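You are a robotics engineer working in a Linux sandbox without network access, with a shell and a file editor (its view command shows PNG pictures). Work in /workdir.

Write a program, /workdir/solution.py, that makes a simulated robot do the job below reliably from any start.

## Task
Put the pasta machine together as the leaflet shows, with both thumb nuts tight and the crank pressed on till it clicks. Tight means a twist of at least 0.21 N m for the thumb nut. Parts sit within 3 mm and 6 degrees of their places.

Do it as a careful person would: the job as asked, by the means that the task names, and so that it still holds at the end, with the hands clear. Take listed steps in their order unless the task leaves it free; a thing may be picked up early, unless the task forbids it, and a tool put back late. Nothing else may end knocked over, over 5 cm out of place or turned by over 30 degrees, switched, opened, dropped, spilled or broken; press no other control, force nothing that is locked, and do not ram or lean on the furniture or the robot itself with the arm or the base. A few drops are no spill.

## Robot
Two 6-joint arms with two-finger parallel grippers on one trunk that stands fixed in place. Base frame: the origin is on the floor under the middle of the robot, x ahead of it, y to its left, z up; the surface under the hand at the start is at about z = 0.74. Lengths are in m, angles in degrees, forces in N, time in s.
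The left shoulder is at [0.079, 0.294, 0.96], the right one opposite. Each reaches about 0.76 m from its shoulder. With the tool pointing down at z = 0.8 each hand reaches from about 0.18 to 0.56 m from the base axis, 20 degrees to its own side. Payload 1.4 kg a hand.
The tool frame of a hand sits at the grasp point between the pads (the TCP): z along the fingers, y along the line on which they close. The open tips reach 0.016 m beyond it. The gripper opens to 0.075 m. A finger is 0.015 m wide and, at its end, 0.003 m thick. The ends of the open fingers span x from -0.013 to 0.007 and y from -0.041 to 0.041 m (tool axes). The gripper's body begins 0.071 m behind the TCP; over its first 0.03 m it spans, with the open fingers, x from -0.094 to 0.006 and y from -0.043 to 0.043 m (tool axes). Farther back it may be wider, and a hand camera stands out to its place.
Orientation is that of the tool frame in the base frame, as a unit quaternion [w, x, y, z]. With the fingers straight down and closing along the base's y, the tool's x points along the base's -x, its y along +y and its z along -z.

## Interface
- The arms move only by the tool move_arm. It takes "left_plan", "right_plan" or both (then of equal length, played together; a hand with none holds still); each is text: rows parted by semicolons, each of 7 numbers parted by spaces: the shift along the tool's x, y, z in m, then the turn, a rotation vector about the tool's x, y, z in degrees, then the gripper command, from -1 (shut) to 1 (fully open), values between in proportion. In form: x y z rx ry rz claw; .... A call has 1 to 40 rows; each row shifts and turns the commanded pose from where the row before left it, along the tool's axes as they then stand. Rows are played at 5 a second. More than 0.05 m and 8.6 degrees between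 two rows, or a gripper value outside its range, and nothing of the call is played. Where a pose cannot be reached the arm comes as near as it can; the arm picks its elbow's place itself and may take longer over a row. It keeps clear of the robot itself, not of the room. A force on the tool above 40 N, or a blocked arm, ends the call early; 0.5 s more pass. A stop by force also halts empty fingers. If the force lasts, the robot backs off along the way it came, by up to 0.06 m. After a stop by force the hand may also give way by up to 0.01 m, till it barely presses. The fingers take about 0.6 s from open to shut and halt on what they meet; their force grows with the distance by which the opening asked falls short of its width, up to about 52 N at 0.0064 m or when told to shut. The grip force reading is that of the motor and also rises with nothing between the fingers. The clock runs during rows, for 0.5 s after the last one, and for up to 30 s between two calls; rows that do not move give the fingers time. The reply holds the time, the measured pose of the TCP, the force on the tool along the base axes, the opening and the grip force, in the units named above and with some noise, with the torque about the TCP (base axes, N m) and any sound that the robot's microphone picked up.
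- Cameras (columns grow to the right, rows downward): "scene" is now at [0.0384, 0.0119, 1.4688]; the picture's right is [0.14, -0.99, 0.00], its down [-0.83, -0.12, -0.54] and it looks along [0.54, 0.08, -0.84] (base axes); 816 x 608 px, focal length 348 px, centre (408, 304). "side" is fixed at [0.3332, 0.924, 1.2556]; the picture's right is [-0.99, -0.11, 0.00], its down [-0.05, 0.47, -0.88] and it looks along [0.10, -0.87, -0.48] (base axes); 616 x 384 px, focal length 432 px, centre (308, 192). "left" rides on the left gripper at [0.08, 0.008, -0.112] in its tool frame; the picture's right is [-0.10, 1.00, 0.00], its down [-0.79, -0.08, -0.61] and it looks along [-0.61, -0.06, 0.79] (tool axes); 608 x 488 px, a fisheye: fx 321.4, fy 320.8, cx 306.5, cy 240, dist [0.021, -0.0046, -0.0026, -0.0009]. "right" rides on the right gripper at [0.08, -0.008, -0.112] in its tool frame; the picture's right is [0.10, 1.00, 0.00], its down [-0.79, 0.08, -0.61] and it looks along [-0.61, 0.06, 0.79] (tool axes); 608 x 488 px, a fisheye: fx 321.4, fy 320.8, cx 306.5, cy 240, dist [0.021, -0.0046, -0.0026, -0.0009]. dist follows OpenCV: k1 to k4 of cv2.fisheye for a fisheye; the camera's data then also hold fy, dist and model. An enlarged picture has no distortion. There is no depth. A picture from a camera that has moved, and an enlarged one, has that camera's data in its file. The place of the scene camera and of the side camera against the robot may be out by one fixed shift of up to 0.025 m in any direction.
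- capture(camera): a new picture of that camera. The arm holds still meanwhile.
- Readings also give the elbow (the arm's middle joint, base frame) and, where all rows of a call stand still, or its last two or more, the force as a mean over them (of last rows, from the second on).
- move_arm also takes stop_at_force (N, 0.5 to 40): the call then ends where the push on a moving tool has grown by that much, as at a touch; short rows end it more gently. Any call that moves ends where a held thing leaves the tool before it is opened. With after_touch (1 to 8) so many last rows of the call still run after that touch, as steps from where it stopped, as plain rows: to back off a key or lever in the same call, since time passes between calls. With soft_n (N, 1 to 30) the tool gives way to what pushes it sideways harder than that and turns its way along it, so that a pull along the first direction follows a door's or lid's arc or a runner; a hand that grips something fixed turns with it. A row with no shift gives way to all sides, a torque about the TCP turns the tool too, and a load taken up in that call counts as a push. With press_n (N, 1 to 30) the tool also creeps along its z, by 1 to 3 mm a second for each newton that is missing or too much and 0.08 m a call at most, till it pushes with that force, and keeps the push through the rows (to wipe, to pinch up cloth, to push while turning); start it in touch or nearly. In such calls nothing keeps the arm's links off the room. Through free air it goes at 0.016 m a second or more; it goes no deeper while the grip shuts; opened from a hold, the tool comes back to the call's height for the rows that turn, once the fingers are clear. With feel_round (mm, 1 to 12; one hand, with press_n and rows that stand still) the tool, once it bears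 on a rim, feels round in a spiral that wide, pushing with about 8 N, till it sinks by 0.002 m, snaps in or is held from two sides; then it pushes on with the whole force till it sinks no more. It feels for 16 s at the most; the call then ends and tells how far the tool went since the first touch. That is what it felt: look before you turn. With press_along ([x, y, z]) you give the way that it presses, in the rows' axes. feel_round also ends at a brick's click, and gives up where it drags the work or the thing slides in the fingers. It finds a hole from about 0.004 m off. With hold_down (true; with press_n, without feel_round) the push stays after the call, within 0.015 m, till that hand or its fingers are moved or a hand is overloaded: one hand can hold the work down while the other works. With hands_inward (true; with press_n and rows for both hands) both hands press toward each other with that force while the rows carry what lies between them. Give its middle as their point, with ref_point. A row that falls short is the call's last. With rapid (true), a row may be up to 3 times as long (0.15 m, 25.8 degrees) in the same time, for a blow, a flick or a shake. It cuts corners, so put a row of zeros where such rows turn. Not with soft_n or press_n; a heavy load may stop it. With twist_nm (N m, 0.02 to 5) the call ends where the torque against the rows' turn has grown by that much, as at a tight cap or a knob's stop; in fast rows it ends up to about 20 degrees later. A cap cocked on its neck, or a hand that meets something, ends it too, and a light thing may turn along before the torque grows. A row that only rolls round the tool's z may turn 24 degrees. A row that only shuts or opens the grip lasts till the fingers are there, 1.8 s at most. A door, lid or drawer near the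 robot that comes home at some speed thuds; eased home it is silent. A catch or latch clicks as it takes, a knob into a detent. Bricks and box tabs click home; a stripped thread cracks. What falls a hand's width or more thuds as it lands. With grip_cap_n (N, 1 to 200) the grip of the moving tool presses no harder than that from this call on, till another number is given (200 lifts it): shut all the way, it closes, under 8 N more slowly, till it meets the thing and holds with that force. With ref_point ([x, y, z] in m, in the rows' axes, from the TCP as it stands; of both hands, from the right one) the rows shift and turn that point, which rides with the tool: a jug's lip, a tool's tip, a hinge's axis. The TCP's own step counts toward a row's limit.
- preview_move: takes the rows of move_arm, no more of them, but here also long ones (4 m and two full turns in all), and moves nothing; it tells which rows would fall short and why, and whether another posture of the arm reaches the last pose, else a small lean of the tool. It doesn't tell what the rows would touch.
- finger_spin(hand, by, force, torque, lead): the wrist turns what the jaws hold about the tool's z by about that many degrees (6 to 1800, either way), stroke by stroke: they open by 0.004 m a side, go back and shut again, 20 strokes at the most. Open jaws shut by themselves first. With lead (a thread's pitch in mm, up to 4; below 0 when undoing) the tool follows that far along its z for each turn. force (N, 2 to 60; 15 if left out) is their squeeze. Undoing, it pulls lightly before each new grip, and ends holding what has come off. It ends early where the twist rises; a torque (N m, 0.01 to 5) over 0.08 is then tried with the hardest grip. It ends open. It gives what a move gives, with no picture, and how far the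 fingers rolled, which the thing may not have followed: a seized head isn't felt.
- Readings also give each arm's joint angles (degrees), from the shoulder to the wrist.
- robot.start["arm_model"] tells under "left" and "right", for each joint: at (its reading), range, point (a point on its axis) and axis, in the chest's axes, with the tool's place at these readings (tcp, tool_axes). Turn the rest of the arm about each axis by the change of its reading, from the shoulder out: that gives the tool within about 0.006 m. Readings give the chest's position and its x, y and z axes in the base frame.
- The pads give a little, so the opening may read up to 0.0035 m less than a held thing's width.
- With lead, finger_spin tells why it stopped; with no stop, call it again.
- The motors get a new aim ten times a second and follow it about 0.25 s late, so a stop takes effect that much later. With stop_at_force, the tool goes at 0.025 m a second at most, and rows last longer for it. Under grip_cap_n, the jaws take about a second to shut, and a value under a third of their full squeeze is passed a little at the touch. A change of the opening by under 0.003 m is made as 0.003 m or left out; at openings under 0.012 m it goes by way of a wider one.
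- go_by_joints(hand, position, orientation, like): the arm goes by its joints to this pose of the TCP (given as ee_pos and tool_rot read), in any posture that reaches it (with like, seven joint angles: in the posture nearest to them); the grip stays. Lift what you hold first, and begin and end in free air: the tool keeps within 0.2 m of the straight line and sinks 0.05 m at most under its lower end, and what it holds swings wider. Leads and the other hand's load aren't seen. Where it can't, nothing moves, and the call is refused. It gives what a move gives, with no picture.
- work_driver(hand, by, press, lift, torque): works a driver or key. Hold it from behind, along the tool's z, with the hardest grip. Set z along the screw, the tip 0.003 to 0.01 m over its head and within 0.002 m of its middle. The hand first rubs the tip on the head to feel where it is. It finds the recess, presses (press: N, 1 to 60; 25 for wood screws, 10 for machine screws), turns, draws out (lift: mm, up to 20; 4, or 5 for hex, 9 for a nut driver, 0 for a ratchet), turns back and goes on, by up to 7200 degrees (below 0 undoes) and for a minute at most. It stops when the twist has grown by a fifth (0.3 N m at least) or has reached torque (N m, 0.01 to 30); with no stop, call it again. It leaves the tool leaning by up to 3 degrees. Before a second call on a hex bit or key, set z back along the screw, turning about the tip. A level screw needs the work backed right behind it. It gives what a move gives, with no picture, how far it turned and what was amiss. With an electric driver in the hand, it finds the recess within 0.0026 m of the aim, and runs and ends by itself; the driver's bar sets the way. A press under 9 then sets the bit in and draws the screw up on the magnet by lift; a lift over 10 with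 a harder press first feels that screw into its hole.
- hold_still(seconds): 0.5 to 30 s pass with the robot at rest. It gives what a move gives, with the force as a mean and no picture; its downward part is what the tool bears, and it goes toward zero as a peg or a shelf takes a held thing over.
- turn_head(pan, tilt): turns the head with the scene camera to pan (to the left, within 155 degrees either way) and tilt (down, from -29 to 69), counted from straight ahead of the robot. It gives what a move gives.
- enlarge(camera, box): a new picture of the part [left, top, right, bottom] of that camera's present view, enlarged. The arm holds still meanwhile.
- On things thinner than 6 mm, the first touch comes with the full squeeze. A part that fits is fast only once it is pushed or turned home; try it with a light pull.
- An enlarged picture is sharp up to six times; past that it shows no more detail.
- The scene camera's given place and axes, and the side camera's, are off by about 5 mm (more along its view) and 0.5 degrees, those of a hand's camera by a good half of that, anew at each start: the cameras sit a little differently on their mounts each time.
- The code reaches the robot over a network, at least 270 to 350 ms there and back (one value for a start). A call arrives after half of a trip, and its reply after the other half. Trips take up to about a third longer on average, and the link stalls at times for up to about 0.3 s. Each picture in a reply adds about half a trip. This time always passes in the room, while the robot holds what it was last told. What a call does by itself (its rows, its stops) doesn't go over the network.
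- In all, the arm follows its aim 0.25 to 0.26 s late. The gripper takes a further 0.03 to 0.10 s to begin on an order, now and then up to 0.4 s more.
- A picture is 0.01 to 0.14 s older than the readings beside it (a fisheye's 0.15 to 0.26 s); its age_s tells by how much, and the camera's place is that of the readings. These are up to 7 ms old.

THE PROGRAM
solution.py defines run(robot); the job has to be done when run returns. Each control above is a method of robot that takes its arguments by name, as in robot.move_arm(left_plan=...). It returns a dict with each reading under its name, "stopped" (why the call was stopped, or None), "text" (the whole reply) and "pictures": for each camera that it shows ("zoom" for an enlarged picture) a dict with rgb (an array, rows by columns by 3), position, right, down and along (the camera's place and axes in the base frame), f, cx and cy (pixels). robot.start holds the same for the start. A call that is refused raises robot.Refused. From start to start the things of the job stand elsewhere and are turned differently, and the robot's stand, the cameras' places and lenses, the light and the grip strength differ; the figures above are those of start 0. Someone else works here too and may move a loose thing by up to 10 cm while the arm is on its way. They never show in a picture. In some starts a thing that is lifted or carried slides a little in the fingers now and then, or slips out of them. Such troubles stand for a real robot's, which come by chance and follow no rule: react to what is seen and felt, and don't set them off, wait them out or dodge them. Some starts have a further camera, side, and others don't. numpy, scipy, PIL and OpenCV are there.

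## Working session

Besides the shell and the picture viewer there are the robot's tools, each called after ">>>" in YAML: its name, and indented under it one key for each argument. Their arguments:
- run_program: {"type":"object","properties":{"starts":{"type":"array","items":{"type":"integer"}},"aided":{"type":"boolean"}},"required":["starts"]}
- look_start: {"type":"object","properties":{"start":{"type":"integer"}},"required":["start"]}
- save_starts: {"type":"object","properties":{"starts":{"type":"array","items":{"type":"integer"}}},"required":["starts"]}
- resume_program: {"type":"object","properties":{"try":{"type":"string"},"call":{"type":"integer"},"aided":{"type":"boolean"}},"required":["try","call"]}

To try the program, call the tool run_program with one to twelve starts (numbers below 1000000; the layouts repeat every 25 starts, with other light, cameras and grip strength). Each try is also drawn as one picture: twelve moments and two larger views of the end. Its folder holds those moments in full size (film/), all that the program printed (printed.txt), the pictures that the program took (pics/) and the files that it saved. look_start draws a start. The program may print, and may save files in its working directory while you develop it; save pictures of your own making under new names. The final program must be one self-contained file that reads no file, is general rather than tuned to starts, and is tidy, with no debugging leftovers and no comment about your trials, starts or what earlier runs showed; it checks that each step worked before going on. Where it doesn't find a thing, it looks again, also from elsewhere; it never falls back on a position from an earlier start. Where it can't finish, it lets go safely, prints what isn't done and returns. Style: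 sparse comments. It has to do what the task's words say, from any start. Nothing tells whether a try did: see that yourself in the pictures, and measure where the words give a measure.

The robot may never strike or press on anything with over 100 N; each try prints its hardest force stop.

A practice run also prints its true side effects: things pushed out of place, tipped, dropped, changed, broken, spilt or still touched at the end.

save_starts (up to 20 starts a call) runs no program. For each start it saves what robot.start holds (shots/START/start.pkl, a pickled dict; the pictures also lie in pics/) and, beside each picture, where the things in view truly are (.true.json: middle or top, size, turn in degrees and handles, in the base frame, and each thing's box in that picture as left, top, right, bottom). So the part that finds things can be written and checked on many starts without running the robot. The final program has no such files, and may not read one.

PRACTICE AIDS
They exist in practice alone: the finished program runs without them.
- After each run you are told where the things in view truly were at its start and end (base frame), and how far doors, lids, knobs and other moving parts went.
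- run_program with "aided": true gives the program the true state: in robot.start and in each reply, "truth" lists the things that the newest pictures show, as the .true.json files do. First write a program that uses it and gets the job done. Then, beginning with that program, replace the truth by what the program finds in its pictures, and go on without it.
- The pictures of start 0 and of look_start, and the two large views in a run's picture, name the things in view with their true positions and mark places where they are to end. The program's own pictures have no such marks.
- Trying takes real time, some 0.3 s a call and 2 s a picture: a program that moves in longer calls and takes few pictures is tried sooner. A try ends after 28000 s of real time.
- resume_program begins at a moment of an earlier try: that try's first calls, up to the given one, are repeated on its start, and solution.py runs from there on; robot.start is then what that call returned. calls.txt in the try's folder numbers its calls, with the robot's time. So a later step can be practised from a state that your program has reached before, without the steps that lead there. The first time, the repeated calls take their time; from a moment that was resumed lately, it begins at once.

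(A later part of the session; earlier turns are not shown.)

```bash
cd /workdir; ls runs | tail -10; awk '$1+0<330' runs/047_start141/log.txt | cut -c1-220 | head -150
```

```text
046_start163
046_start169
047_start129
047_start139
047_start141
047_start148
047_start150
047_start151
047_start168
047_start194
0 way left 1 42.07 1 42.07 42.07 14.07 0
1 way right 1 42.07 1 42.07 42.07 14.07 0
3 way left 1 42.07 1 42.07 42.07 14.07 0
4 way right 1 42.07 1 42.07 42.07 14.07 0
18 SURVEY [413.64 178.76] 42.36 guar0.64 groo0.36 groo0.30 feed0.40 keep0.64 keep0.56 driv0.26 bloc0.85 bloc0.78 bloc0.74 bloc0.26 cran0.28 nut0.17
18 way left 1 42.07 1 30.00 30.00 2.00 0
21 SEE cal 0.62 (0.01075 2.80)
21 way left 1 30.00 1 29.50 29.50 1.50 0
24 SEE cal 0.57 (0.007023 0.27)
24 way left 1 29.50 1 29.77 29.77 1.50 0
27 SEE cal 0.58 (0.0006847 0.33)
27 way left 1 29.92 1 29.00 29.00 1.00 0
30 SEE cal 0.62 (0.004282 0.76)
30 way left 1 29.00 1 30.00 30.00 1.18 0
33 SEE cal 0.61 (0.001276 0.20)
33 way left 1 30.00 1 29.50 29.50 1.50 0
36 SEE cal 0.59 (0.0005073 0.11)
36 way left 1 29.50 1 30.00 30.00 1.50 0
39 SEE cal 0.55 (0.001252 0.47)
39 way left 1 30.00 1 30.00 30.00 1.00 0
42 SEE cal 0.63 (0.002158 0.52)
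42 calibrated left 8 [2.76 -11.11 -1.92] [-0.66 -0.28 0.24 0.29 2.11 0.80] [-0.73 4.09 2.63 2.77 -1.40 -0.20] [2.66 2.44 1.24 3.22 1.16 0.78 1.68 2.45]
42 MARK calibrated t=103 real=302 cpu=94
42 way left 1 30.00 1 42.07 42.07 5.00 0
43 way right 1 42.07 1 30.00 30.00 1.50 0
46 SEE cal 0.64 (0.02087 3.42)
46 way right 1 30.00 1 29.00 29.00 1.00 0
49 SEE cal 0.58 (0.004302 0.12)
49 way right 1 29.00 1 29.00 29.00 1.00 0
52 SEE cal 0.70 (0.004595 0.09046)
52 way right 1 29.00 1 29.50 29.50 1.00 0
55 SEE cal 0.65 (0.003629 0.35)
55 way right 1 29.50 1 29.50 29.50 1.50 0
58 SEE cal 0.65 (0.001935 0.19)
58 way right 1 29.50 1 29.00 29.00 1.00 0
61 SEE cal 0.65 (0.001414 0.07686)
61 way right 1 29.00 1 30.00 30.00 1.00 0
64 SEE cal 0.61 (0.002688 0.21)
64 way right 1 30.00 1 30.00 30.00 1.00 0
67 SEE cal 0.68 (0.0004048 0.22)
67 calibrated right 8 [-1.98 -2.29 -1.07] [-0.49 0.84 -0.23 1.35 -1.88 -2.22] [2.40 2.69 2.84 -3.12 0.30 -2.32] [1.61 0.93 2.14 2.10 1.56 1.32 1.82 1.09]
67 MARK calibrated t=150 real=341 cpu=98
67 stand [256.56] 193.36 5.34 [0.35 0.18] -92.64
67 way right 1 30.00 1 42.07 42.07 5.00 0
68 way left 1 42.07 1 30.00 30.00 6.00 1
70 SEE frame 0.63 (0.001356 0.46)
75 pulled 0 4 26.66 4.89 0.38 -16.68 11.00 5.00 13.40 [1.30 1.40 -3.70] None
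76 pulled 2 4 16.32 6.55 -0.44 -3.16 11.79 3.33 13.20 [-3.20 2.40 -3.20] None
77 pulled 3 4 5.76 4.97 0.42 -3.44 12.79 3.02 11.90 [3.80 -4.10 -6.50] None
80 way left 4 30.00 1 42.07 42.07 6.00 0
83 SEE located [398.59 169.68] 2.38
83 MARK pulled t=189 real=374 cpu=103
83 stand [263.71] 191.20 3.21 [0.31 0.19] -87.62
83 way left 1 42.07 1 30.00 30.00 -2.74 0
85 SEE frame 0.63 (0.001028 0.58)
89 pulled 0 14 14.93 5.21 1.38 9.87 11.00 5.00 14.70 [5.40 -7.30 -11.80] None
90 pulled 3 14 18.25 6.70 1.85 3.58 11.49 5.99 18.70 [-4.90 -4.10 -16.20] None
91 pulled 6 14 23.32 7.72 2.27 10.79 11.83 6.35 12.10 [-0.50 -12.60 -8.20] None
92 pulled 9 14 13.48 3.63 3.68 -19.65 12.05 7.42 12.10 [9.90 -4.00 -9.40] None
93 pulled 12 14 9.49 0.27 3.00 4.26 11.85 5.46 12.10 [11.80 -4.20 -6.60] None
96 way left 3 24.19 1 42.07 42.07 6.00 1
99 SEE located [312.40 184.57] -89.53
99 MARK pulled t=226 real=415 cpu=109
99 stand [185.87] 185.87 0 [0.31 0.18] -89.53
99 plan lower front roller [0.51 0.49 0.76] 0.45 (0 53) False
99 way left 1 42.07 1 30.15 30.15 5.50 0
103 SEE spot grooved roller 0.54 0.44 [-8.81 -3.22 10.30] 0.92
106 at grip [0.49 -0.57 0.61] [0.04 0.16 -0.14 -0.18 0.08 0.09]
107 gripped 30.40 30.40 [0.14 -0.62 1.12]
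109 lifted 30.40 [-0.02 -0.50 0.15 -0.20 0.17 0.00] [2.40 0.80 -3.80]
110 SEE held grooved roller 0.49 [2.14 -0.58 0.96] [0.07 3.79 0.27] 1.00 1
110 MARK taken t=249 real=443 cpu=116
110 shortfall 0
110 way left 1 35.33 1 24.82 24.82 0.73 1
113 SEE held grooved roller 0.48 [0.13 0.02 -0.17] [0.00 0.07 0.00] 1.00 0.50
113 SEE aim 0.65 [0.27 -0.88 1.06] [-0.29 0.30 -0.15]
117 hover 73.30 [-0.32 0.19 0.00] [-0.02 0.06 0.01 -0.52 0.10 0.11]
118 SEE held grooved roller 0.47 [0.05 0.06 -0.14] [-0.01 -0.03 -0.03] 1.00 0.50
118 SEE aim 0.64 [0.20 -0.20 0.01] [-0.02 -0.10 0.00]
118 MARK hover t=264 real=463 cpu=120
119 peck 0 60.90 -> 61.83 [-0.00 0.00 0.00] [1.15 -0.72 0.00] [-0.24 0.08 -0.08]
120 peck 0 43.83 -> 44.93 [-0.00 0.00 0.00] [0.69 0.74 0.00] [0.32 0.06 0.42]
121 peck 0 26.93 -> 27.07 [-0.00 0.00 0.00] [1.20 0.21 0.00] [0.09 -0.25 0.17]
122 peck 0 9.07 -> 9.96 [-0.00 0.00 0.00] [1.17 0.36 0.00] [0.21 -0.37 0.24]
123 peck 0 -5.00 -> -1.83 [-0.00 0.00 0.00] [0.82 1.03 0.00] [0.33 -0.23 0.32]
124 shove -4.18 [0.57 0.46 0.00]
125 SEE held grooved roller 0.30 [0.02 -0.08 -0.07] [-0.06 0.51 -0.16] 0.50 0.03125
125 SEE aim 0.54 [-0.38 -0.26 0.50] [-0.07 0.13 0.07]
125 home? -4.67 [0.31 0.77 0.00]
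129 SEE seated lower front roller 0.44 [-0.75 -0.05 -1.20] [0.00 -0.46 -0.29] 0.53
129 MARK lower front roller t=283 real=486 cpu=122
129 plan lower back roller [0.38 0.48 0.77] 1.71 (0 151) False
129 way left 2 25.48 1 29.50 29.50 5.00 2
131 SEE spot drive roller 0.29 0.34 [-3.01 1.08 1.94] 0.33
135 at grip [-0.58 0.37 0.11] [0.04 0.33 -0.29 0.03 0.17 0.10]
136 gripped 30.10 30.40 [-0.80 -0.02 -0.05]
137 lifted 30.10 [0.01 -0.23 -0.24 0.16 0.17 0.10] [2.00 0.30 -3.60]
138 SEE held drive roller 0.37 [0.20 -0.36 0.57] [0.00 1.34 0.03] 1.00 1
138 MARK taken t=303 real=510 cpu=128
138 shortfall 0
138 way left 1 29.50 1 24.82 24.82 0.31 1
140 SEE held drive roller 0.49 [0.06 -0.00 -0.18] [0.00 0.07 0.05] 1.00 0.50
140 SEE aim 0.59 [-2.05 1.59 0.94] [-0.31 0.57 0.03]
143 hover 74.22 [0.82 -0.04 0.00] [0.05 0.21 0.01 -0.10 0.14 0.07]
144 SEE held drive roller 0.47 [0.01 0.04 -0.14] [0.00 -0.06 0.05] 1.00 0.50
144 SEE aim 0.58 [0.52 0.13 0.19] [-0.04 -0.00 -0.01]
144 MARK hover t=314 real=526 cpu=132
145 peck 0 60.90 -> 61.48 [-0.00 0.00 0.00] [-0.12 0.64 0.00] [0.08 -0.07 -0.16]
146 peck 0 43.48 -> 44.08 [-0.00 0.00 0.00] [-0.34 -0.15 0.00] [-0.03 -0.04 0.06]
147 peck 0 26.08 -> 25.83 [-0.00 0.00 0.00] [-0.24 -0.01 0.00] [-0.01 -0.12 0.09]
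148 peck 0 7.83 -> 7.71 [-0.00 0.00 0.00] [-0.43 0.25 0.00] [0.09 -0.11 0.10]
149 peck 0 -5.00 -> -0.90 [-0.00 0.00 0.00] [0.33 0.19 0.00] [0.03 -0.38 0.06]
150 shove -2.34 [-0.50 1.12 0.00]
151 SEE held drive roller 0.37 [-0.03 -0.03 -0.13] [0.00 0.52 0.17] 0.64 0.08514
151 SEE aim 0.54 [1.50 0.92 0.31] [0.25 -0.08 0.12]
151 home? -2.68 [0.35 -0.34 0.00]
155 SEE seated lower back roller 0.44 [1.33 0.21 -0.44] [-0.00 0.77 -0.22] 0.69
155 MARK lower back roller t=334 real=551 cpu=135
155 way left 1 24.41 1 42.07 42.07 5.50 1
156 way right 1 42.07 1 30.00 30.00 5.00 0
158 SEE hunt gear [0.54 -0.29 0.75] (0.33)
159 SEE spot gear 0.21 0.50 [7.83 -11.61 -0.96] 5.32
159 way right 1 30.00 1 42.07 42.07 5.00 0
160 way left 1 42.07 1 35.90 35.90 5.72 0
162 SEE hunt gear [0.21 0.42 0.75] (0.32 0.30)
163 SEE spot gear 0.37 0.54 [-0.02 -0.46 0.88] 0.96
164 SEE spot gear 0.31 0.50 [0.22 -0.82 1.58] 1.10
164 way left 1 35.90 1 30.00 30.00 6.00 0
166 SEE spot gear 0.64 0.68 [-0.20 2.78 0.91] 1.15
166 plan lower front gear [0.29 0.45 0.77] 1.20 (0 12) False
166 way left 1 30.00 1 29.50 29.50 5.50 0
168 SEE spot gear 0.47 0.57 [1.64 -2.99 -0.64] 0.81
171 at grip [-0.88 0.18 0.46] [0.10 0.22 0.09 -0.41 0.04 0.33]
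172 gripped 28.80 31.00 [-1.05 -0.03 0.13]
173 lifted 28.80 [0.01 0.02 0.06 -0.08 0.05 0.28] [0.70 0.80 -1.70]
174 SEE held gear 0.48 [0.15 -0.22 0.24] [0.00 -0.34 0.54] 1.00 1
174 MARK taken t=386 real=612 cpu=149
174 shortfall 0
174 way left 1 29.50 3 14.54 27.43 3.58 0
177 SEE held gear 0.43 [-0.07 0.00 0.04] [0.00 -0.19 -0.06] 1.00 0.50
177 SEE aim 0.45 [0.79 -1.08 1.01] [-0.04 0.35 -0.07]
179 hover 24.31 [0.00 0.84 -0.18] [0.11 -0.00 0.24 -0.29 0.03 -0.40]
180 SEE held gear 0.47 [-0.07 0.07 -0.01] [0.00 -0.08 -0.14] 0.55 0.0465
180 SEE aim 0.47 [-0.10 -0.03 -0.00] [0.03 -0.03 0.01]
180 MARK hover t=395 real=627 cpu=152
181 peck 0 11.00 -> 10.72 [0.00 0.00 -0.00] [0.00 0.09 0.01] [0.45 -0.10 0.17]
182 peck 0 -5.00 -> -1.87 [0.00 0.00 -0.00] [0.00 0.16 0.26] [-0.00 0.93 0.26]
183 shove -2.39 [0.00 0.07 0.24]
184 SEE held gear 0.32 [0.17 -0.04 0.09] [0.00 -0.13 -0.02] 0.23 0.001502
184 SEE aim 0.45 [0.10 -1.10 0.24] [-0.04 0.02 -0.02]
```

```bash
cd /workdir; ls runs/047_start141/see | head -5; cd dev; rm -f ../tmp/m.png; python3 see.py 047_start141 "18" 1 1600; cat ../src/25_search.py
```

```text
0018_survey.jpg
0021_cal.jpg
0021_cal.pkl
0024_cal.jpg
0024_cal.pkl
# ---------------------------------------------------------------- searching a picture

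def covered(view, bodies, margin=0):
    mask = np.zeros(view.image.shape[:2], np.uint8)
    for shape, M in bodies:
        for solid in shape.solids:
            corners = view.pixels(apply(M, list(itertools.product(*zip(solid.lo - margin, solid.hi + margin)))))
            if np.abs(corners).max() < 2e4:
                cv2.fillConvexPoly(mask, cv2.convexHull(np.round(corners).astype(np.int32)), 1)
    return mask


def on_a_line(field, peak, size):
    """Whether a peak of a field is only a bit of some long edge."""
    reach = spin(2, np.arange(180))[:, None, :2, 0] * np.linspace(-2.5, 2.5, 30)[:, None] * size
    x, y = np.clip(np.int32(peak + reach), 0, np.array(field.shape[::-1]) - 1).T
    return field[y, x].min(0).max() > 0.4 * field[peak[::-1]]


def seeds(view, kind, region, floor, known):
    """The pixels within a region of the table that look most like a part of this kind, the likeliest first."""
    size = kind.shape.size
    ring = view.pixels(np.c_[region, np.full(len(region), MAT_Z)])
    scale = view.scale(view.on_plane(np.array(view.image.shape[1::-1]) / 2, MAT_Z)[0])
    level = max(0, int(round(np.log2(size * scale / 45))))
    small, width = view.halved(level), size * scale / 2 ** level
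    free = cv2.fillPoly(np.zeros(small.image.shape[:2], np.uint8), [np.int32(ring.clip(-2e4, 2e4) / 2 ** level)], 1)
    free = np.float32(free > covered(small, known, MM))
    like, girth, logs = small.like(kind.colour), kind.girth * width / size, np.log(small.image + 20)
    coloured = cv2.GaussianBlur(like * free, (0, 0), girth / 3) - 0.8 * cv2.GaussianBlur(like, (0, 0), girth)
    ground = np.log(cv2.medianBlur(np.uint8(small.image), 2 * int(1.5 * girth) + 1) + np.float32(20))
    odd = cv2.GaussianBlur(np.float32(ramp(np.abs(logs - ground).max(2), 0.1, 0.3)) * free, (0, 0), girth / 3)
    free *= 1 - 0.8 * ramp(cv2.GaussianBlur(small.like(CLOTH), (0, 0), girth / 2), 0.05, 0.25)
    fields = [field * free for field in (coloured * (0.3 + odd), odd * (0.3 + cv2.GaussianBlur(like, (0, 0), girth / 3)))]
    whole = [field.copy() for field in fields]
    pixels = np.stack(np.meshgrid(*(np.arange(0, n, 4) for n in free.shape[::-1])), -1)
    mats = np.float32(floor(small.on_plane(pixels.reshape(-1, 2), MAT_Z)) > np.full(pixels[..., 0].size, TABLE_Z))
    mats = cv2.resize(mats.reshape(pixels.shape[:2]), free.shape[::-1])
    odd = np.float32(ramp(np.abs(logs - np.median(logs[mats > 0.5], 0)).max(2), 0.08, 0.25)) if mats.max() > 0.5 else mats
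    fields.append(cv2.GaussianBlur(odd * free * cv2.erode(mats, np.ones((7, 7))), (0, 0), girth / 2))
    for i in itertools.islice(itertools.cycle(range(3)), 200):
        _, value, _, peak = cv2.minMaxLoc(fields[i])
        lined = i < 2 and on_a_line(whole[i], peak, width)
        for field in fields[:2 if lined else 3]:
            cv2.circle(field, peak, int(girth) + 1, 0, -1)
        if value > 0.02 and not lined:
            yield np.array(peak) * 2.0 ** level


def lying(kind, R, xy, floor):
    """The pose of a part that lies turned by R with its middle over xy; floor gives the height under points."""
    skin = apply(R, kind.shape.skin(kind.shape.size / 12) - kind.shape.middle)
    return shift(*xy, kind.lift + np.max(floor(xy + 0.8 * skin[:, :2]) - skin[:, 2])) @ R @ shift(-kind.shape.middle)


def lying_at(view, kind, R, pixel, floor):
    M = lying(kind, R, view.on_plane(pixel, MAT_Z + kind.girth / 2)[0, :2], floor)
    return lying(kind, R, view.on_plane(pixel, apply(M, kind.shape.middle)[2])[0, :2], floor)


def agreement(view, shape, M, others):
    """How much of a shape shows, and how well the colours there suit its materials and differ from those round it."""
    points, middle = apply(M, shape.skin(shape.size / 16)), apply(M, shape.middle)
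    pixels = view.pixels(points + 0.1 * (middle - points))
    pixels = pixels[view.shows(pixels)]
    _, _, material, owner = trace([(shape, M), *others], view.pose[:3, 3], view.rays(pixels))
    mine = (owner == 0) & (material != HOLE)
    shown = ramp(mine.sum() / len(points), 0.3, 0.75)
    if not shown:
        return 0.0
    colours, material = view.colours(pixels[mine]) / view.white, material[mine]
    rim = outline(view, shape, M)
    outside = np.vstack([rim.pixels + side * rim.normals * 3 * MM * view.scale(middle) for side in SIDES])
    outside = outside[trace([(shape, M)], view.pose[:3, 3], view.rays(outside))[3] < 0][::2]
    if not len(outside):
        return 0.0
    apart = np.abs(np.log(colours[::2, None] + 0.2) - np.log(view.colours(outside) / view.white + 0.2)).max(2)
    distinct = ramp(np.mean(ramp(np.percentile(apart, 25, axis=1), 0.04, 0.14)), 0.1, 0.55)
    suited = np.mean([max(likeness(colours[material == m], m, view.glare).mean(), (0.7 if view.glare else 0.3) * (m in (*SHINY, WOOD)))
                      for m in set(material)])
    return float(shown * (0.2 + 0.8 * distinct * suited))


def plausibility(shape, M):
    """Any dark strip looks like an overturned keeper."""
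    return 0.85 if shape is SHAPES["keeper"] and M[2, 2] < 0.5 else 1


def merit_of(view, shape, found, others):
    return found.all_round * agreement(view, shape, found.pose, others) * plausibility(shape, found.pose)


def distance_to(bodies, points):
    return min(shape.distance(apply(inv(M), points)).min() for shape, M in bodies)


def overlaps(shape, M, bodies):
    skin = apply(M, shape.skin())
    depths = (-other.distance(apply(inv(N), skin)) for other, N in bodies)
    return any(np.mean(depth > -0.5 * MM) > 0.15 or np.mean(depth > 3 * MM) > 0.03 for depth in depths)


def identify(view, kind, pixel, floor, others, tilt=8, slanted=False, rise=3):
    """The pose that best explains the picture round a pixel, with its merit."""
    shape, trials = kind.shape, []
    view, ray = view.cropped(pixel, 1.1 * shape.size * view.scale(view.on_plane(pixel, MAT_Z)[0]) + 20), view.rays(pixel)
    pixel = view.pixels(view.pose[:3, 3] + ray)[0]
    near = [(s, M) for s, M in others if norm(view.pixels(apply(M, s.middle))[0] - pixel)
            < 0.6 * (s.size + shape.size) * view.scale(apply(M, s.middle))]
    for R in kind.slants(300) if slanted else kind.attitudes(6 if shape.size > 4 * kind.girth else 12):
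        M, score = slide(view, shape, lying_at(view, kind, R, pixel, floor), 0.35 * shape.size, near)
        trials.append((score, R, M))
    trials.sort(key=lambda trial: -trial[0])
    trials = trials[:12] if slanted else trials[:3] + [
        t for rest in kind.rests for t in [t for t in trials if angle(t[1][2, :3], rest[2, :3]) < 1][:1 + view.glare]]
    best = (0.0, None)
    for _, R, M in {trial[0]: trial for trial in trials}.values():
        M = lying_at(view, kind, R, view.pixels(apply(M, shape.middle))[0], floor)
        found = fit(view, shape, M, (30, 30, rise, tilt, tilt, 15), near, blur=shape.size / 35, finest=shape.size / 300)
        merit = merit_of(view, shape, found, near)
        if merit > best[0] and not overlaps(shape, shift(4 * MM * Z) @ found.pose, near):
            best = (merit, found.pose)
    return best


def flaws(view, kind, machine, others):
    """The pixels at which the machine's bodies look most as if a part of this kind lay on them."""
    scale = view.scale(machine[0][1][:3, 3])
    level = max(0, int(round(np.log2(kind.girth * scale / 10))))
    small, girth = view.halved(level), kind.girth * scale / 2 ** level
    where, field = np.nonzero(covered(small, machine)), np.zeros(small.image.shape[:2], np.float32)
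    material = trace(machine + others, view.pose[:3, 3], small.rays(np.c_[where[::-1]]))[2]
    like, red = small.like(kind.colour)[where], small.like(RED)[where]
    field[where] = np.where(material == RED, (1 - red) * (0.4 + 0.6 * like), like * ~np.isin(material, (kind.colour, OTHER)) / 2)
    field = cv2.GaussianBlur(field, (0, 0), girth / 3)
    for _ in range(3):
        _, value, _, peak = cv2.minMaxLoc(field)
        cv2.circle(field, peak, int(1.5 * girth), 0, -1)
        if value > 0.15:
            yield np.array(peak) * 2.0 ** level


def perched(view, kind, machine, others):
    """The best pose in which a part may have come to rest on the machine, with its merit."""
    best = (0.0, None)
    for pixel in itertools.takewhile(lambda _: best[0] < 0.5, flaws(view, kind, machine, others)):
        for height, slanted in itertools.product((12, 45, 80, 115, 145), (False, True)):
            floor, rise = TABLE_Z + height * MM - kind.lift, 3 if height == 12 else 20
            merit, M = identify(view, kind, pixel, lambda xy: floor, machine + others, 15, slanted, rise)
            if merit > best[0]:
                merit *= 1 - ramp(distance_to(machine, apply(M, kind.shape.skin())), 2 * MM, 15 * MM)
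                best = max(best, (merit, M), key=lambda entry: entry[0])
    return best


def mistaken(view, kind, merit, M, floor, others):
    """Whether what looks like a gear is rather a nut, or the other way round."""
    rival = KINDS.get({"gear": "nut", "nut": "gear"}.get(kind.name))
    return bool(rival) and identify(view, rival, view.pixels(apply(M, kind.shape.middle))[0], floor, others)[0] > merit + 0.03


def seen_again(view, shape, M, known):
    """The merit of a pose that a part had before, and its pose now: the same one if it seems not to have moved."""
    again = refine(view, shape, M, (2, 2, 1, 2, 2, 2), known, 4 * MM)
    moved = np.linalg.norm(apply(again.pose, shape.corners) - apply(M, shape.corners), axis=1).max()
    merit = merit_of(view, shape, again, known)
    return (merit + 0.08, M) if moved < 5 * MM and merit > 0.17 else (merit, again.pose)


def search(view, kind, count, region, floor, known, tilt=8, hints=(), trust=lambda M: 1):
    """Poses for parts of a kind, the best first, each with its merit; hints are poses that they had before."""
    shape, found = kind.shape, [seen_again(view, kind.shape, M, known) for M in hints]

    def distinct():
        kept, twins = [], [body for body in known if body[0] is shape]
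        for merit, M in sorted(((merit * trust(M), M) for merit, M in found if merit > 0), key=lambda f: -f[0]):
            middle = apply(M, shape.middle)
            apart = [np.cross(apply(N, shape.middle) - middle, unit(middle - view.pose[:3, 3])) for _, N in kept]
            if all(norm(v) > 0.55 * kind.girth for v in apart) and not overlaps(shape, M, twins):
                kept.append((merit, M))
                twins.append((shape, M))
        return kept

    for pixel in itertools.islice(seeds(view, kind, region, floor, known), 6 * count + 15):
        sure = [(shape, M) for merit, M in distinct() if merit > 0.45]
        if len(sure) >= count:
            break
        if trace(sure, view.pose[:3, 3], view.rays(pixel))[3][0] < 0:
            merit, M = identify(view, kind, pixel, floor, known, tilt)
            found += [] if 0.15 < merit < 0.45 and mistaken(view, kind, merit, M, floor, known) else [(merit, M)]
    return distinct()


def plan_view(view, centre, half, grain, hidden):
    """Points of a grid on the mats' level, the colour at each, and whether it can be seen."""
    axis = np.arange(-half, half, grain)
    points = np.stack(np.meshgrid(centre[0] + axis, centre[1] + axis, [MAT_Z]), -1)[:, :, 0]
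    pixels = view.pixels(points.reshape(-1, 3)).reshape(*points.shape[:2], 2)
    blocked = cv2.remap(covered(view, hidden), pixels.astype(np.float32), None, cv2.INTER_NEAREST)
    return points, view.colours(pixels), view.shows(pixels) & (blocked == 0)


def mat_colour(view, centre, hidden):
    """The mats are the least red stretch of the table."""
    _, colours, seen = plan_view(view, centre, 0.5, 0.01, hidden)
    colours = colours[seen] + 3
    colours = colours[np.abs(np.log(colours[:, 1] / np.median(colours[:, 1])) - 0.1) < 0.5]
    order = np.argsort(colours[:, 0] * np.maximum(1, colours[:, 2] / colours[:, 1]) ** 3 / colours[:, 1])
    return np.float32(np.median(colours[order[:len(order) // 12]], 0) - 3)


def find_mats(view, centre, hidden):
    grain, shape = 4 * MM, SHAPES["mat"]
    points, colours, seen = plan_view(view, centre, 0.75, grain, hidden)
    like = np.float32(np.where(seen, likeness(colours / view.white, MAT), 0.4))
    offsets = np.stack(np.meshgrid(*[np.arange(-62, 63) * grain] * 2), -1)
    scores = []
    for yaw in range(0, 180, 3):
        out = (np.abs(offsets @ turn(Z, yaw)[:2, :2]) - shape.hi[:2]).max(-1)
        inside, rim, band = out < 0, (out < 0) & (out > -0.016), (out > 0) & (out < 0.016)
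        scores.append(cv2.filter2D(like, -1, np.float32(inside / inside.sum() + rim / rim.sum() - 2 * band / band.sum())))
    best, mats = np.max(scores, 0) * (np.linalg.norm(points[..., :2] - centre, axis=-1) < 0.55), []
    for _ in range(2):
        peak = np.unravel_index(best.argmax(), best.shape)
        M = pose(turn(Z, 3 * np.argmax([s[peak] for s in scores])), (*points[peak][:2], TABLE_Z))
        mats.append((float(best[peak]), fit(view, shape, M, (4, 4, 2, 0.5, 0.5, 2), hidden, blur=4 * MM).pose))
        best[np.linalg.norm(points - points[peak], axis=-1) < 0.3] = 0
    return mats
```

View /workdir/tmp/m.png

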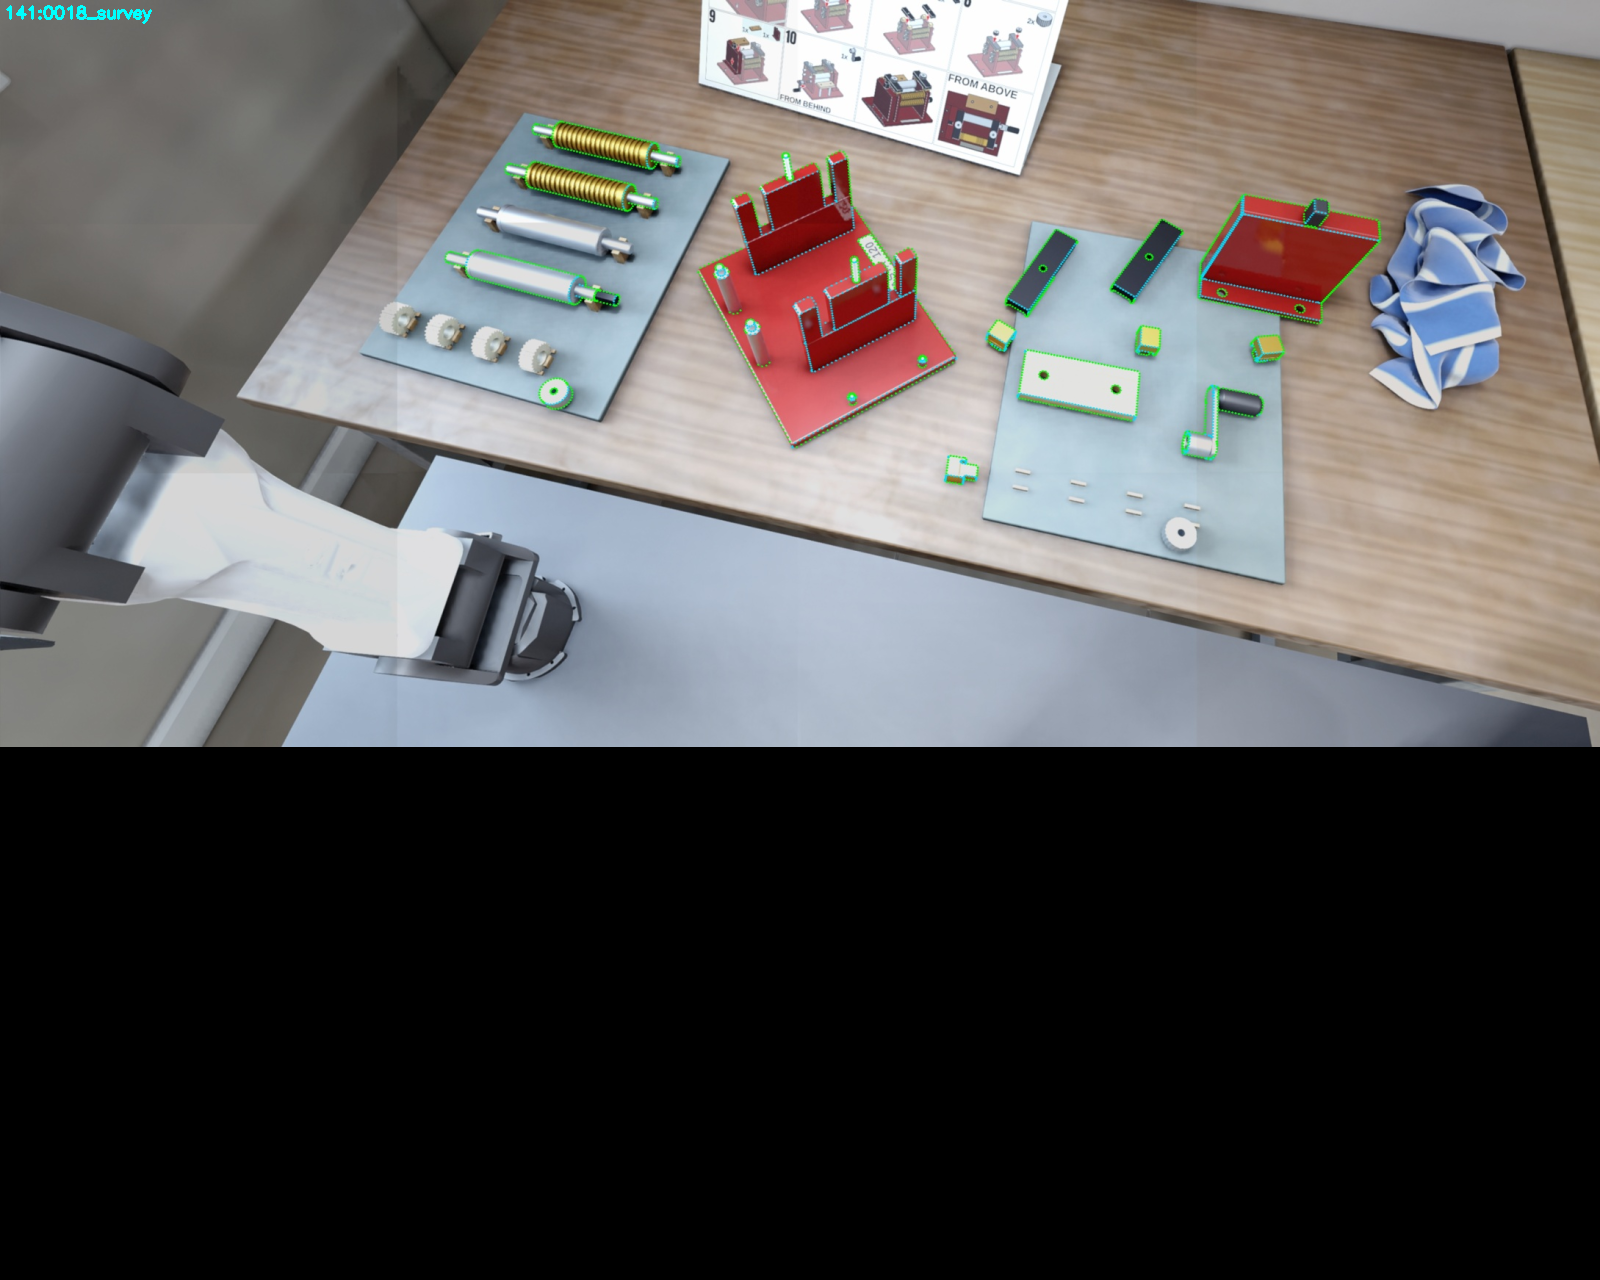

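```bash
cd /workdir; cat dev/lib.py; sed -n 1,286p src/20_vision.py | grep -n "def likeness" -B30 -A30
```

```text
import sys,glob,pickle,json,time,os
def note(*a,**k): pass
show=show_survey=mark=track=note
for _f in sorted(glob.glob(os.environ.get('SRC','/workdir/src')+'/*.py')): exec(compile(open(_f).read(),_f,'exec'))
np.set_printoptions(precision=4, suppress=True, linewidth=170)
from mont import mont
def load(p): return pickle.load(open(p,'rb'))
def truth(s):
    seen={}
    for c in ['scene','left','right','side']:
        try: t=json.load(open(f'/workdir/shots/{s%25}/pics/000_{c}.true.json'))
        except: continue
        for th in t['things']: seen[(th['name'],tuple(th['centre']))]=th
    return list(seen.values())
def true_frame(s):
    t=[t for t in truth(s) if 'frame' in t['name']][0]; return pose(turn(Z,t['yaw']),[*t['centre'][:2],0.74])
def draw(view,items,k=1,others=(),gamma=1,box=None):
    x0,y0,x1,y1=[int(x) for x in box] if box is not None else (0,0,*view.image.shape[1::-1]); x0=max(x0,0); y0=max(y0,0)
    im=view.image[y0:y1,x0:x1]; im=cv2.resize((255*(im/255).clip(0,1)**gamma).astype('u1'),None,fx=k,fy=k,interpolation=cv2.INTER_CUBIC)
    for i,(sh,M) in enumerate(items):
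        o=outline(view,sh,M,[x for j,x in enumerate(items) if j!=i]+list(others),step=4/k)
        for p,w in zip(o.pixels,o.weights): cv2.circle(im,tuple(np.round(((p-[x0,y0]+.5)*k-.5)*16).astype(int)),12,(0,255,0) if w>.5 else (0,220,255),-1,cv2.LINE_AA,4)
    return im
def closeup(view,sh,M,w=400,others=(),gamma=.7,pad=.15):
    c=view.pixels(apply(M,sh.corners)); lo,hi=c.min(0),c.max(0); h=max(hi[0]-lo[0],(hi[1]-lo[1])/.8)*(.5+pad); m=(lo+hi)/2
    H,W=view.image.shape[:2]; m=np.clip(m,0,[W,H]); h=min(h,2000)
    return draw(view,[(sh,M)],w/2/h,others,gamma,[m[0]-h,m[1]-.8*h,m[0]+h,m[1]+.8*h])
def mosaic(s):
    """stitched 4x picture of a parked survey"""
    f=glob.glob(f'/workdir/runs/013_start{s}/log.pkl') or glob.glob(f'/workdir/runs/007_start{s}/log.pkl'); L=[l['pic'] for l in load(f[0]) if l['cam']=='scene']; p=L[0]; k=4
    im=cv2.resize(p['rgb'],None,fx=k,fy=k,interpolation=cv2.INTER_CUBIC); out={**p,'f':p['f']*k,'cx':p['cx']*k,'cy':p['cy']*k}
    base=im.copy()
    for t in sorted(L[1:],key=lambda t:t['f']):
        a=out['f']/t['f']; A=np.array([[a,0,out['cx']-.5-a*(t['cx']-.5)],[0,a,out['cy']-.5-a*(t['cy']-.5)]])
        old=cv2.warpAffine(base,A,t['rgb'].shape[1::-1],flags=cv2.WARP_INVERSE_MAP|cv2.INTER_LINEAR,borderMode=cv2.BORDER_REPLICATE)[::4,::4]+1.; gain=np.median((old/(t['rgb'][::4,::4]+1.)).reshape(-1,3),0)
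        cv2.warpAffine((t['rgb']*gain).clip(0,255).astype('u1'),A,im.shape[1::-1],im,cv2.INTER_LINEAR,cv2.BORDER_TRANSPARENT)
    out['rgb']=im; return p,out
import copyreg
def _kind(n): return KINDS[n]
def _shape(n): return SHAPES[n]
copyreg.pickle(Kind,lambda k:(_kind,(k.name,)))
def _red_shape(s):
    for n,x in SHAPES.items():
        if x is s: return _shape,(n,)
    return Shape,(s.solids,s.roughness/MM,s.berth/MM)
copyreg.pickle(Shape,_red_shape)
def sheet(files,cols=2,w=1000,h=520):
    ims=[cv2.resize(cv2.imread(f),(w,h),interpolation=cv2.INTER_AREA) for f in files]
    while len(ims)%cols: ims.append(ims[0]*0)
    cv2.imwrite('/workdir/tmp/m.png',np.vstack([np.hstack(ims[i:i+cols]) for i in range(0,len(ims),cols)]))
class FakeRobot:
    def __init__(s,n): s.start=load(f'/workdir/shots/{n}/start.pkl')
def fake(n):
    link=Link(FakeRobot(n)); sc=load(f'/workdir/data/scene{n}.pkl'); sc.cradles=[(p.kind,p.pose) for p in sc.parts if p.kind.round and p.kind.name!='nut']
    return sc,[Arm(link,'left'),Arm(link,'right')]
LAYOUTS=list(range(25))
def _view(d,shape):
    v=View.__new__(View); v.__dict__.update(d); v.image=np.broadcast_to(np.float32(0),shape); v.cache={}; return v
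copyreg.pickle(View,lambda v:(_view,({k:x for k,x in vars(v).items() if k not in('image','cache')},v.image.shape)))
def rundir(k): return k if '/' in str(k) else sorted(glob.glob(f'/workdir/runs/{k}*'))[0]
def seen(run,n,name=''):
    """(view, record) of a logged fit"""
    d=rundir(run); rec=load(sorted(glob.glob(f'{d}/see/{n:04d}_{name}*.pkl'))[0]); return View(pic(d,rec['pic']),rec['white'],True).placed(rec['pose']),rec
def pic(run,n):
    d=load(f'{rundir(run)}/raw/{n}.pkl'); d['rgb']=cv2.imdecode(d['rgb'],1); return d
def filepic(f):
    d=json.load(open(f+'.json')); d['rgb']=cv2.imread(f+'.png')[...,::-1].copy(); return d
def _copy(s):
    v=View.__new__(View); v.__dict__.update(s.__dict__); return v
View.__copy__=_copy

def tracks(run):
    out=[]
    with open(rundir(run)+'/track.pkl','rb') as f:
        while True:
            try: out.append(pickle.load(f))
            except EOFError: return out
def refresh(job):
    """re-make the steps of a pickled job after the sources changed"""
    new=rated_steps()
    for a,b in zip(itertools.chain(*job.steps),itertools.chain(*new)):
        b.part=a.part; b.fast=getattr(a,"fast",a.part is not None and b.label!="crank")
        if a.part is not None: a.part.seat=pose(a.part.seat,b.pose[:3,3])
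    job.scene.__dict__.setdefault("failures",[]); job.scene.__dict__.setdefault("dropped",[]); job.__dict__.setdefault("recovered",0); job.__dict__.setdefault("clearings",0); job.link.__dict__.setdefault("clicks",0); job.__dict__.setdefault("placed",True); job.__dict__.setdefault("surveyed",True); job.gears=[s for s in itertools.chain(*new) if s.label in [g.label for g in getattr(job,"gears",[t for t in itertools.chain(*new) if t.kind.name=="gear"])]]
    for a in job.arms:
        if not hasattr(a,'tints'): a.tints=[a.white/a.white[1]]
    for p in job.scene.parts: p.__dict__.setdefault('checked',False); p.__dict__.setdefault('doubts',0)
    job.steps=new; job.scene.set_frame(job.scene.frame)
View.glare=False; Part.doubts=0
def remount(job,step):
    arm=[a for a in job.arms if a.load][0]; part=arm.load.part; best=[]
    for seat in [s for s in job.steps[step] if s.part is None and s.kind is part.kind]:
        g=job.goal(seat,part); i=job.arms.index(arm)
        k=int(np.argmin([min(norm(G-S@inv(arm.load.pose)) for S in part.kind.turns) for G in GRIPS[part.kind.name].tools]))
        best.append((g.holds[i,k],seat,g,(i,k)))
    c,seat,g,hold=min(best,key=lambda b:b[0]); note('cost',c); return arm,seat,g.best(hold)
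def restitch(run,n,scene):
    """the stitched survey picture that ended at call n"""
    d=rundir(run); L=[l.split()[:2] for l in open(d+'/raw.txt')]; L={int(a):b for a,b in L}; k=n
    while L.get(k)!='enlarge': k-=1
    while L.get(k)=='enlarge': k-=1
    class Lk:
        i=k-1
        def picture(s,*a): s.i+=1; return pic(d,s.i)
    corners=np.c_[np.tile(scene.region,(2,1)),np.repeat([TABLE_Z,TABLE_Z+0.1],4)]
    return View(stitch(Lk(),corners),scene.white).placed(scene.eye)
def job_at(run,n):
    d=rundir(run); cks=sorted(int(f.split('/')[-1][:-4]) for f in glob.glob(d+'/ck/*.pkl')); return load(f'{d}/ck/{max([c for c in cks if c<=n] or cks[:1])}.pkl')[0]
1-# ---------------------------------------------------------------- pictures
2-
3-COLOURED, SHINY = (RED, BRASS, BLACK, STEEL), (BRASS, BLACK, STEEL)
4-
5-
6:def likeness(colours, material, glare=False):
7-    """How well colours, taken relative to that of the mats, suit a material."""
8-    red, green, blue = np.moveaxis(np.log(colours + 0.05), -1, 0)
9-    pink, warm = red + blue - 2 * green, red - blue
10-    if material == RED:
11-        return ramp(pink, 0.3, 0.6) * ramp(warm, 0.1, 0.4)
12-    if material == BRASS:
13-        return ramp(-pink, 0.05, 0.3) * ramp(warm, 0.15, 0.4)
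14-    if material == BLACK:
15-        return ramp(-green, 0.4, 0.9) * ramp(-warm, -0.6, -0.3)
16-    if material == WOOD:
17-        return ramp(green + glare * warm, 0.15, 0.45) * ramp(warm, 0.15, 0.35) * ramp(-np.abs(pink + 0.08), -0.3, -0.15)
18-    if material == CREAM:
19-        tint = ramp(warm + 0.07 * ramp(green, 0.3, 0.5), -0.02, 0.08) * ramp(-warm, -0.46, -0.36)
20-        return tint * ramp(-np.abs(pink - 0.01), -0.16, -0.08) * ramp(green, -0.5, 0.7)
21-    if material == MAT:
22-        return ramp(green - red, -0.16, -0.06) * ramp(-np.abs(blue - green), -0.25, -0.12) * ramp(-np.abs(green), -0.8, -0.4)
23-    if material == WHITE:
24-        return ramp(green, 0.15, 0.45) * ramp(-np.abs(warm - 0.1), -0.45, -0.25)
25-    if material == CLOTH:
26-        return ramp(-warm, 0.3, 0.5)
27-    return ramp(pink + 0.05 * ramp(green, 0.3, 0.6), 0.02, 0.1) * ramp(-pink, -0.42, -0.34) * ramp(-np.abs(warm - 0.03), -0.35, -0.2)
28-
29-
30-class View:
31-    """One picture with its lens; pose has the columns right, down, along and position."""
32-
33-    def __init__(self, picture, white=np.ones(3), glare=False):
34-        self.image = cv2.GaussianBlur(picture["rgb"].astype(np.float32), (0, 0), 0.7)
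35-        self.focal = np.array([picture["f"], picture.get("fy", picture["f"])])
36-        self.centre = np.array([picture["cx"], picture["cy"]]) - 0.5
```

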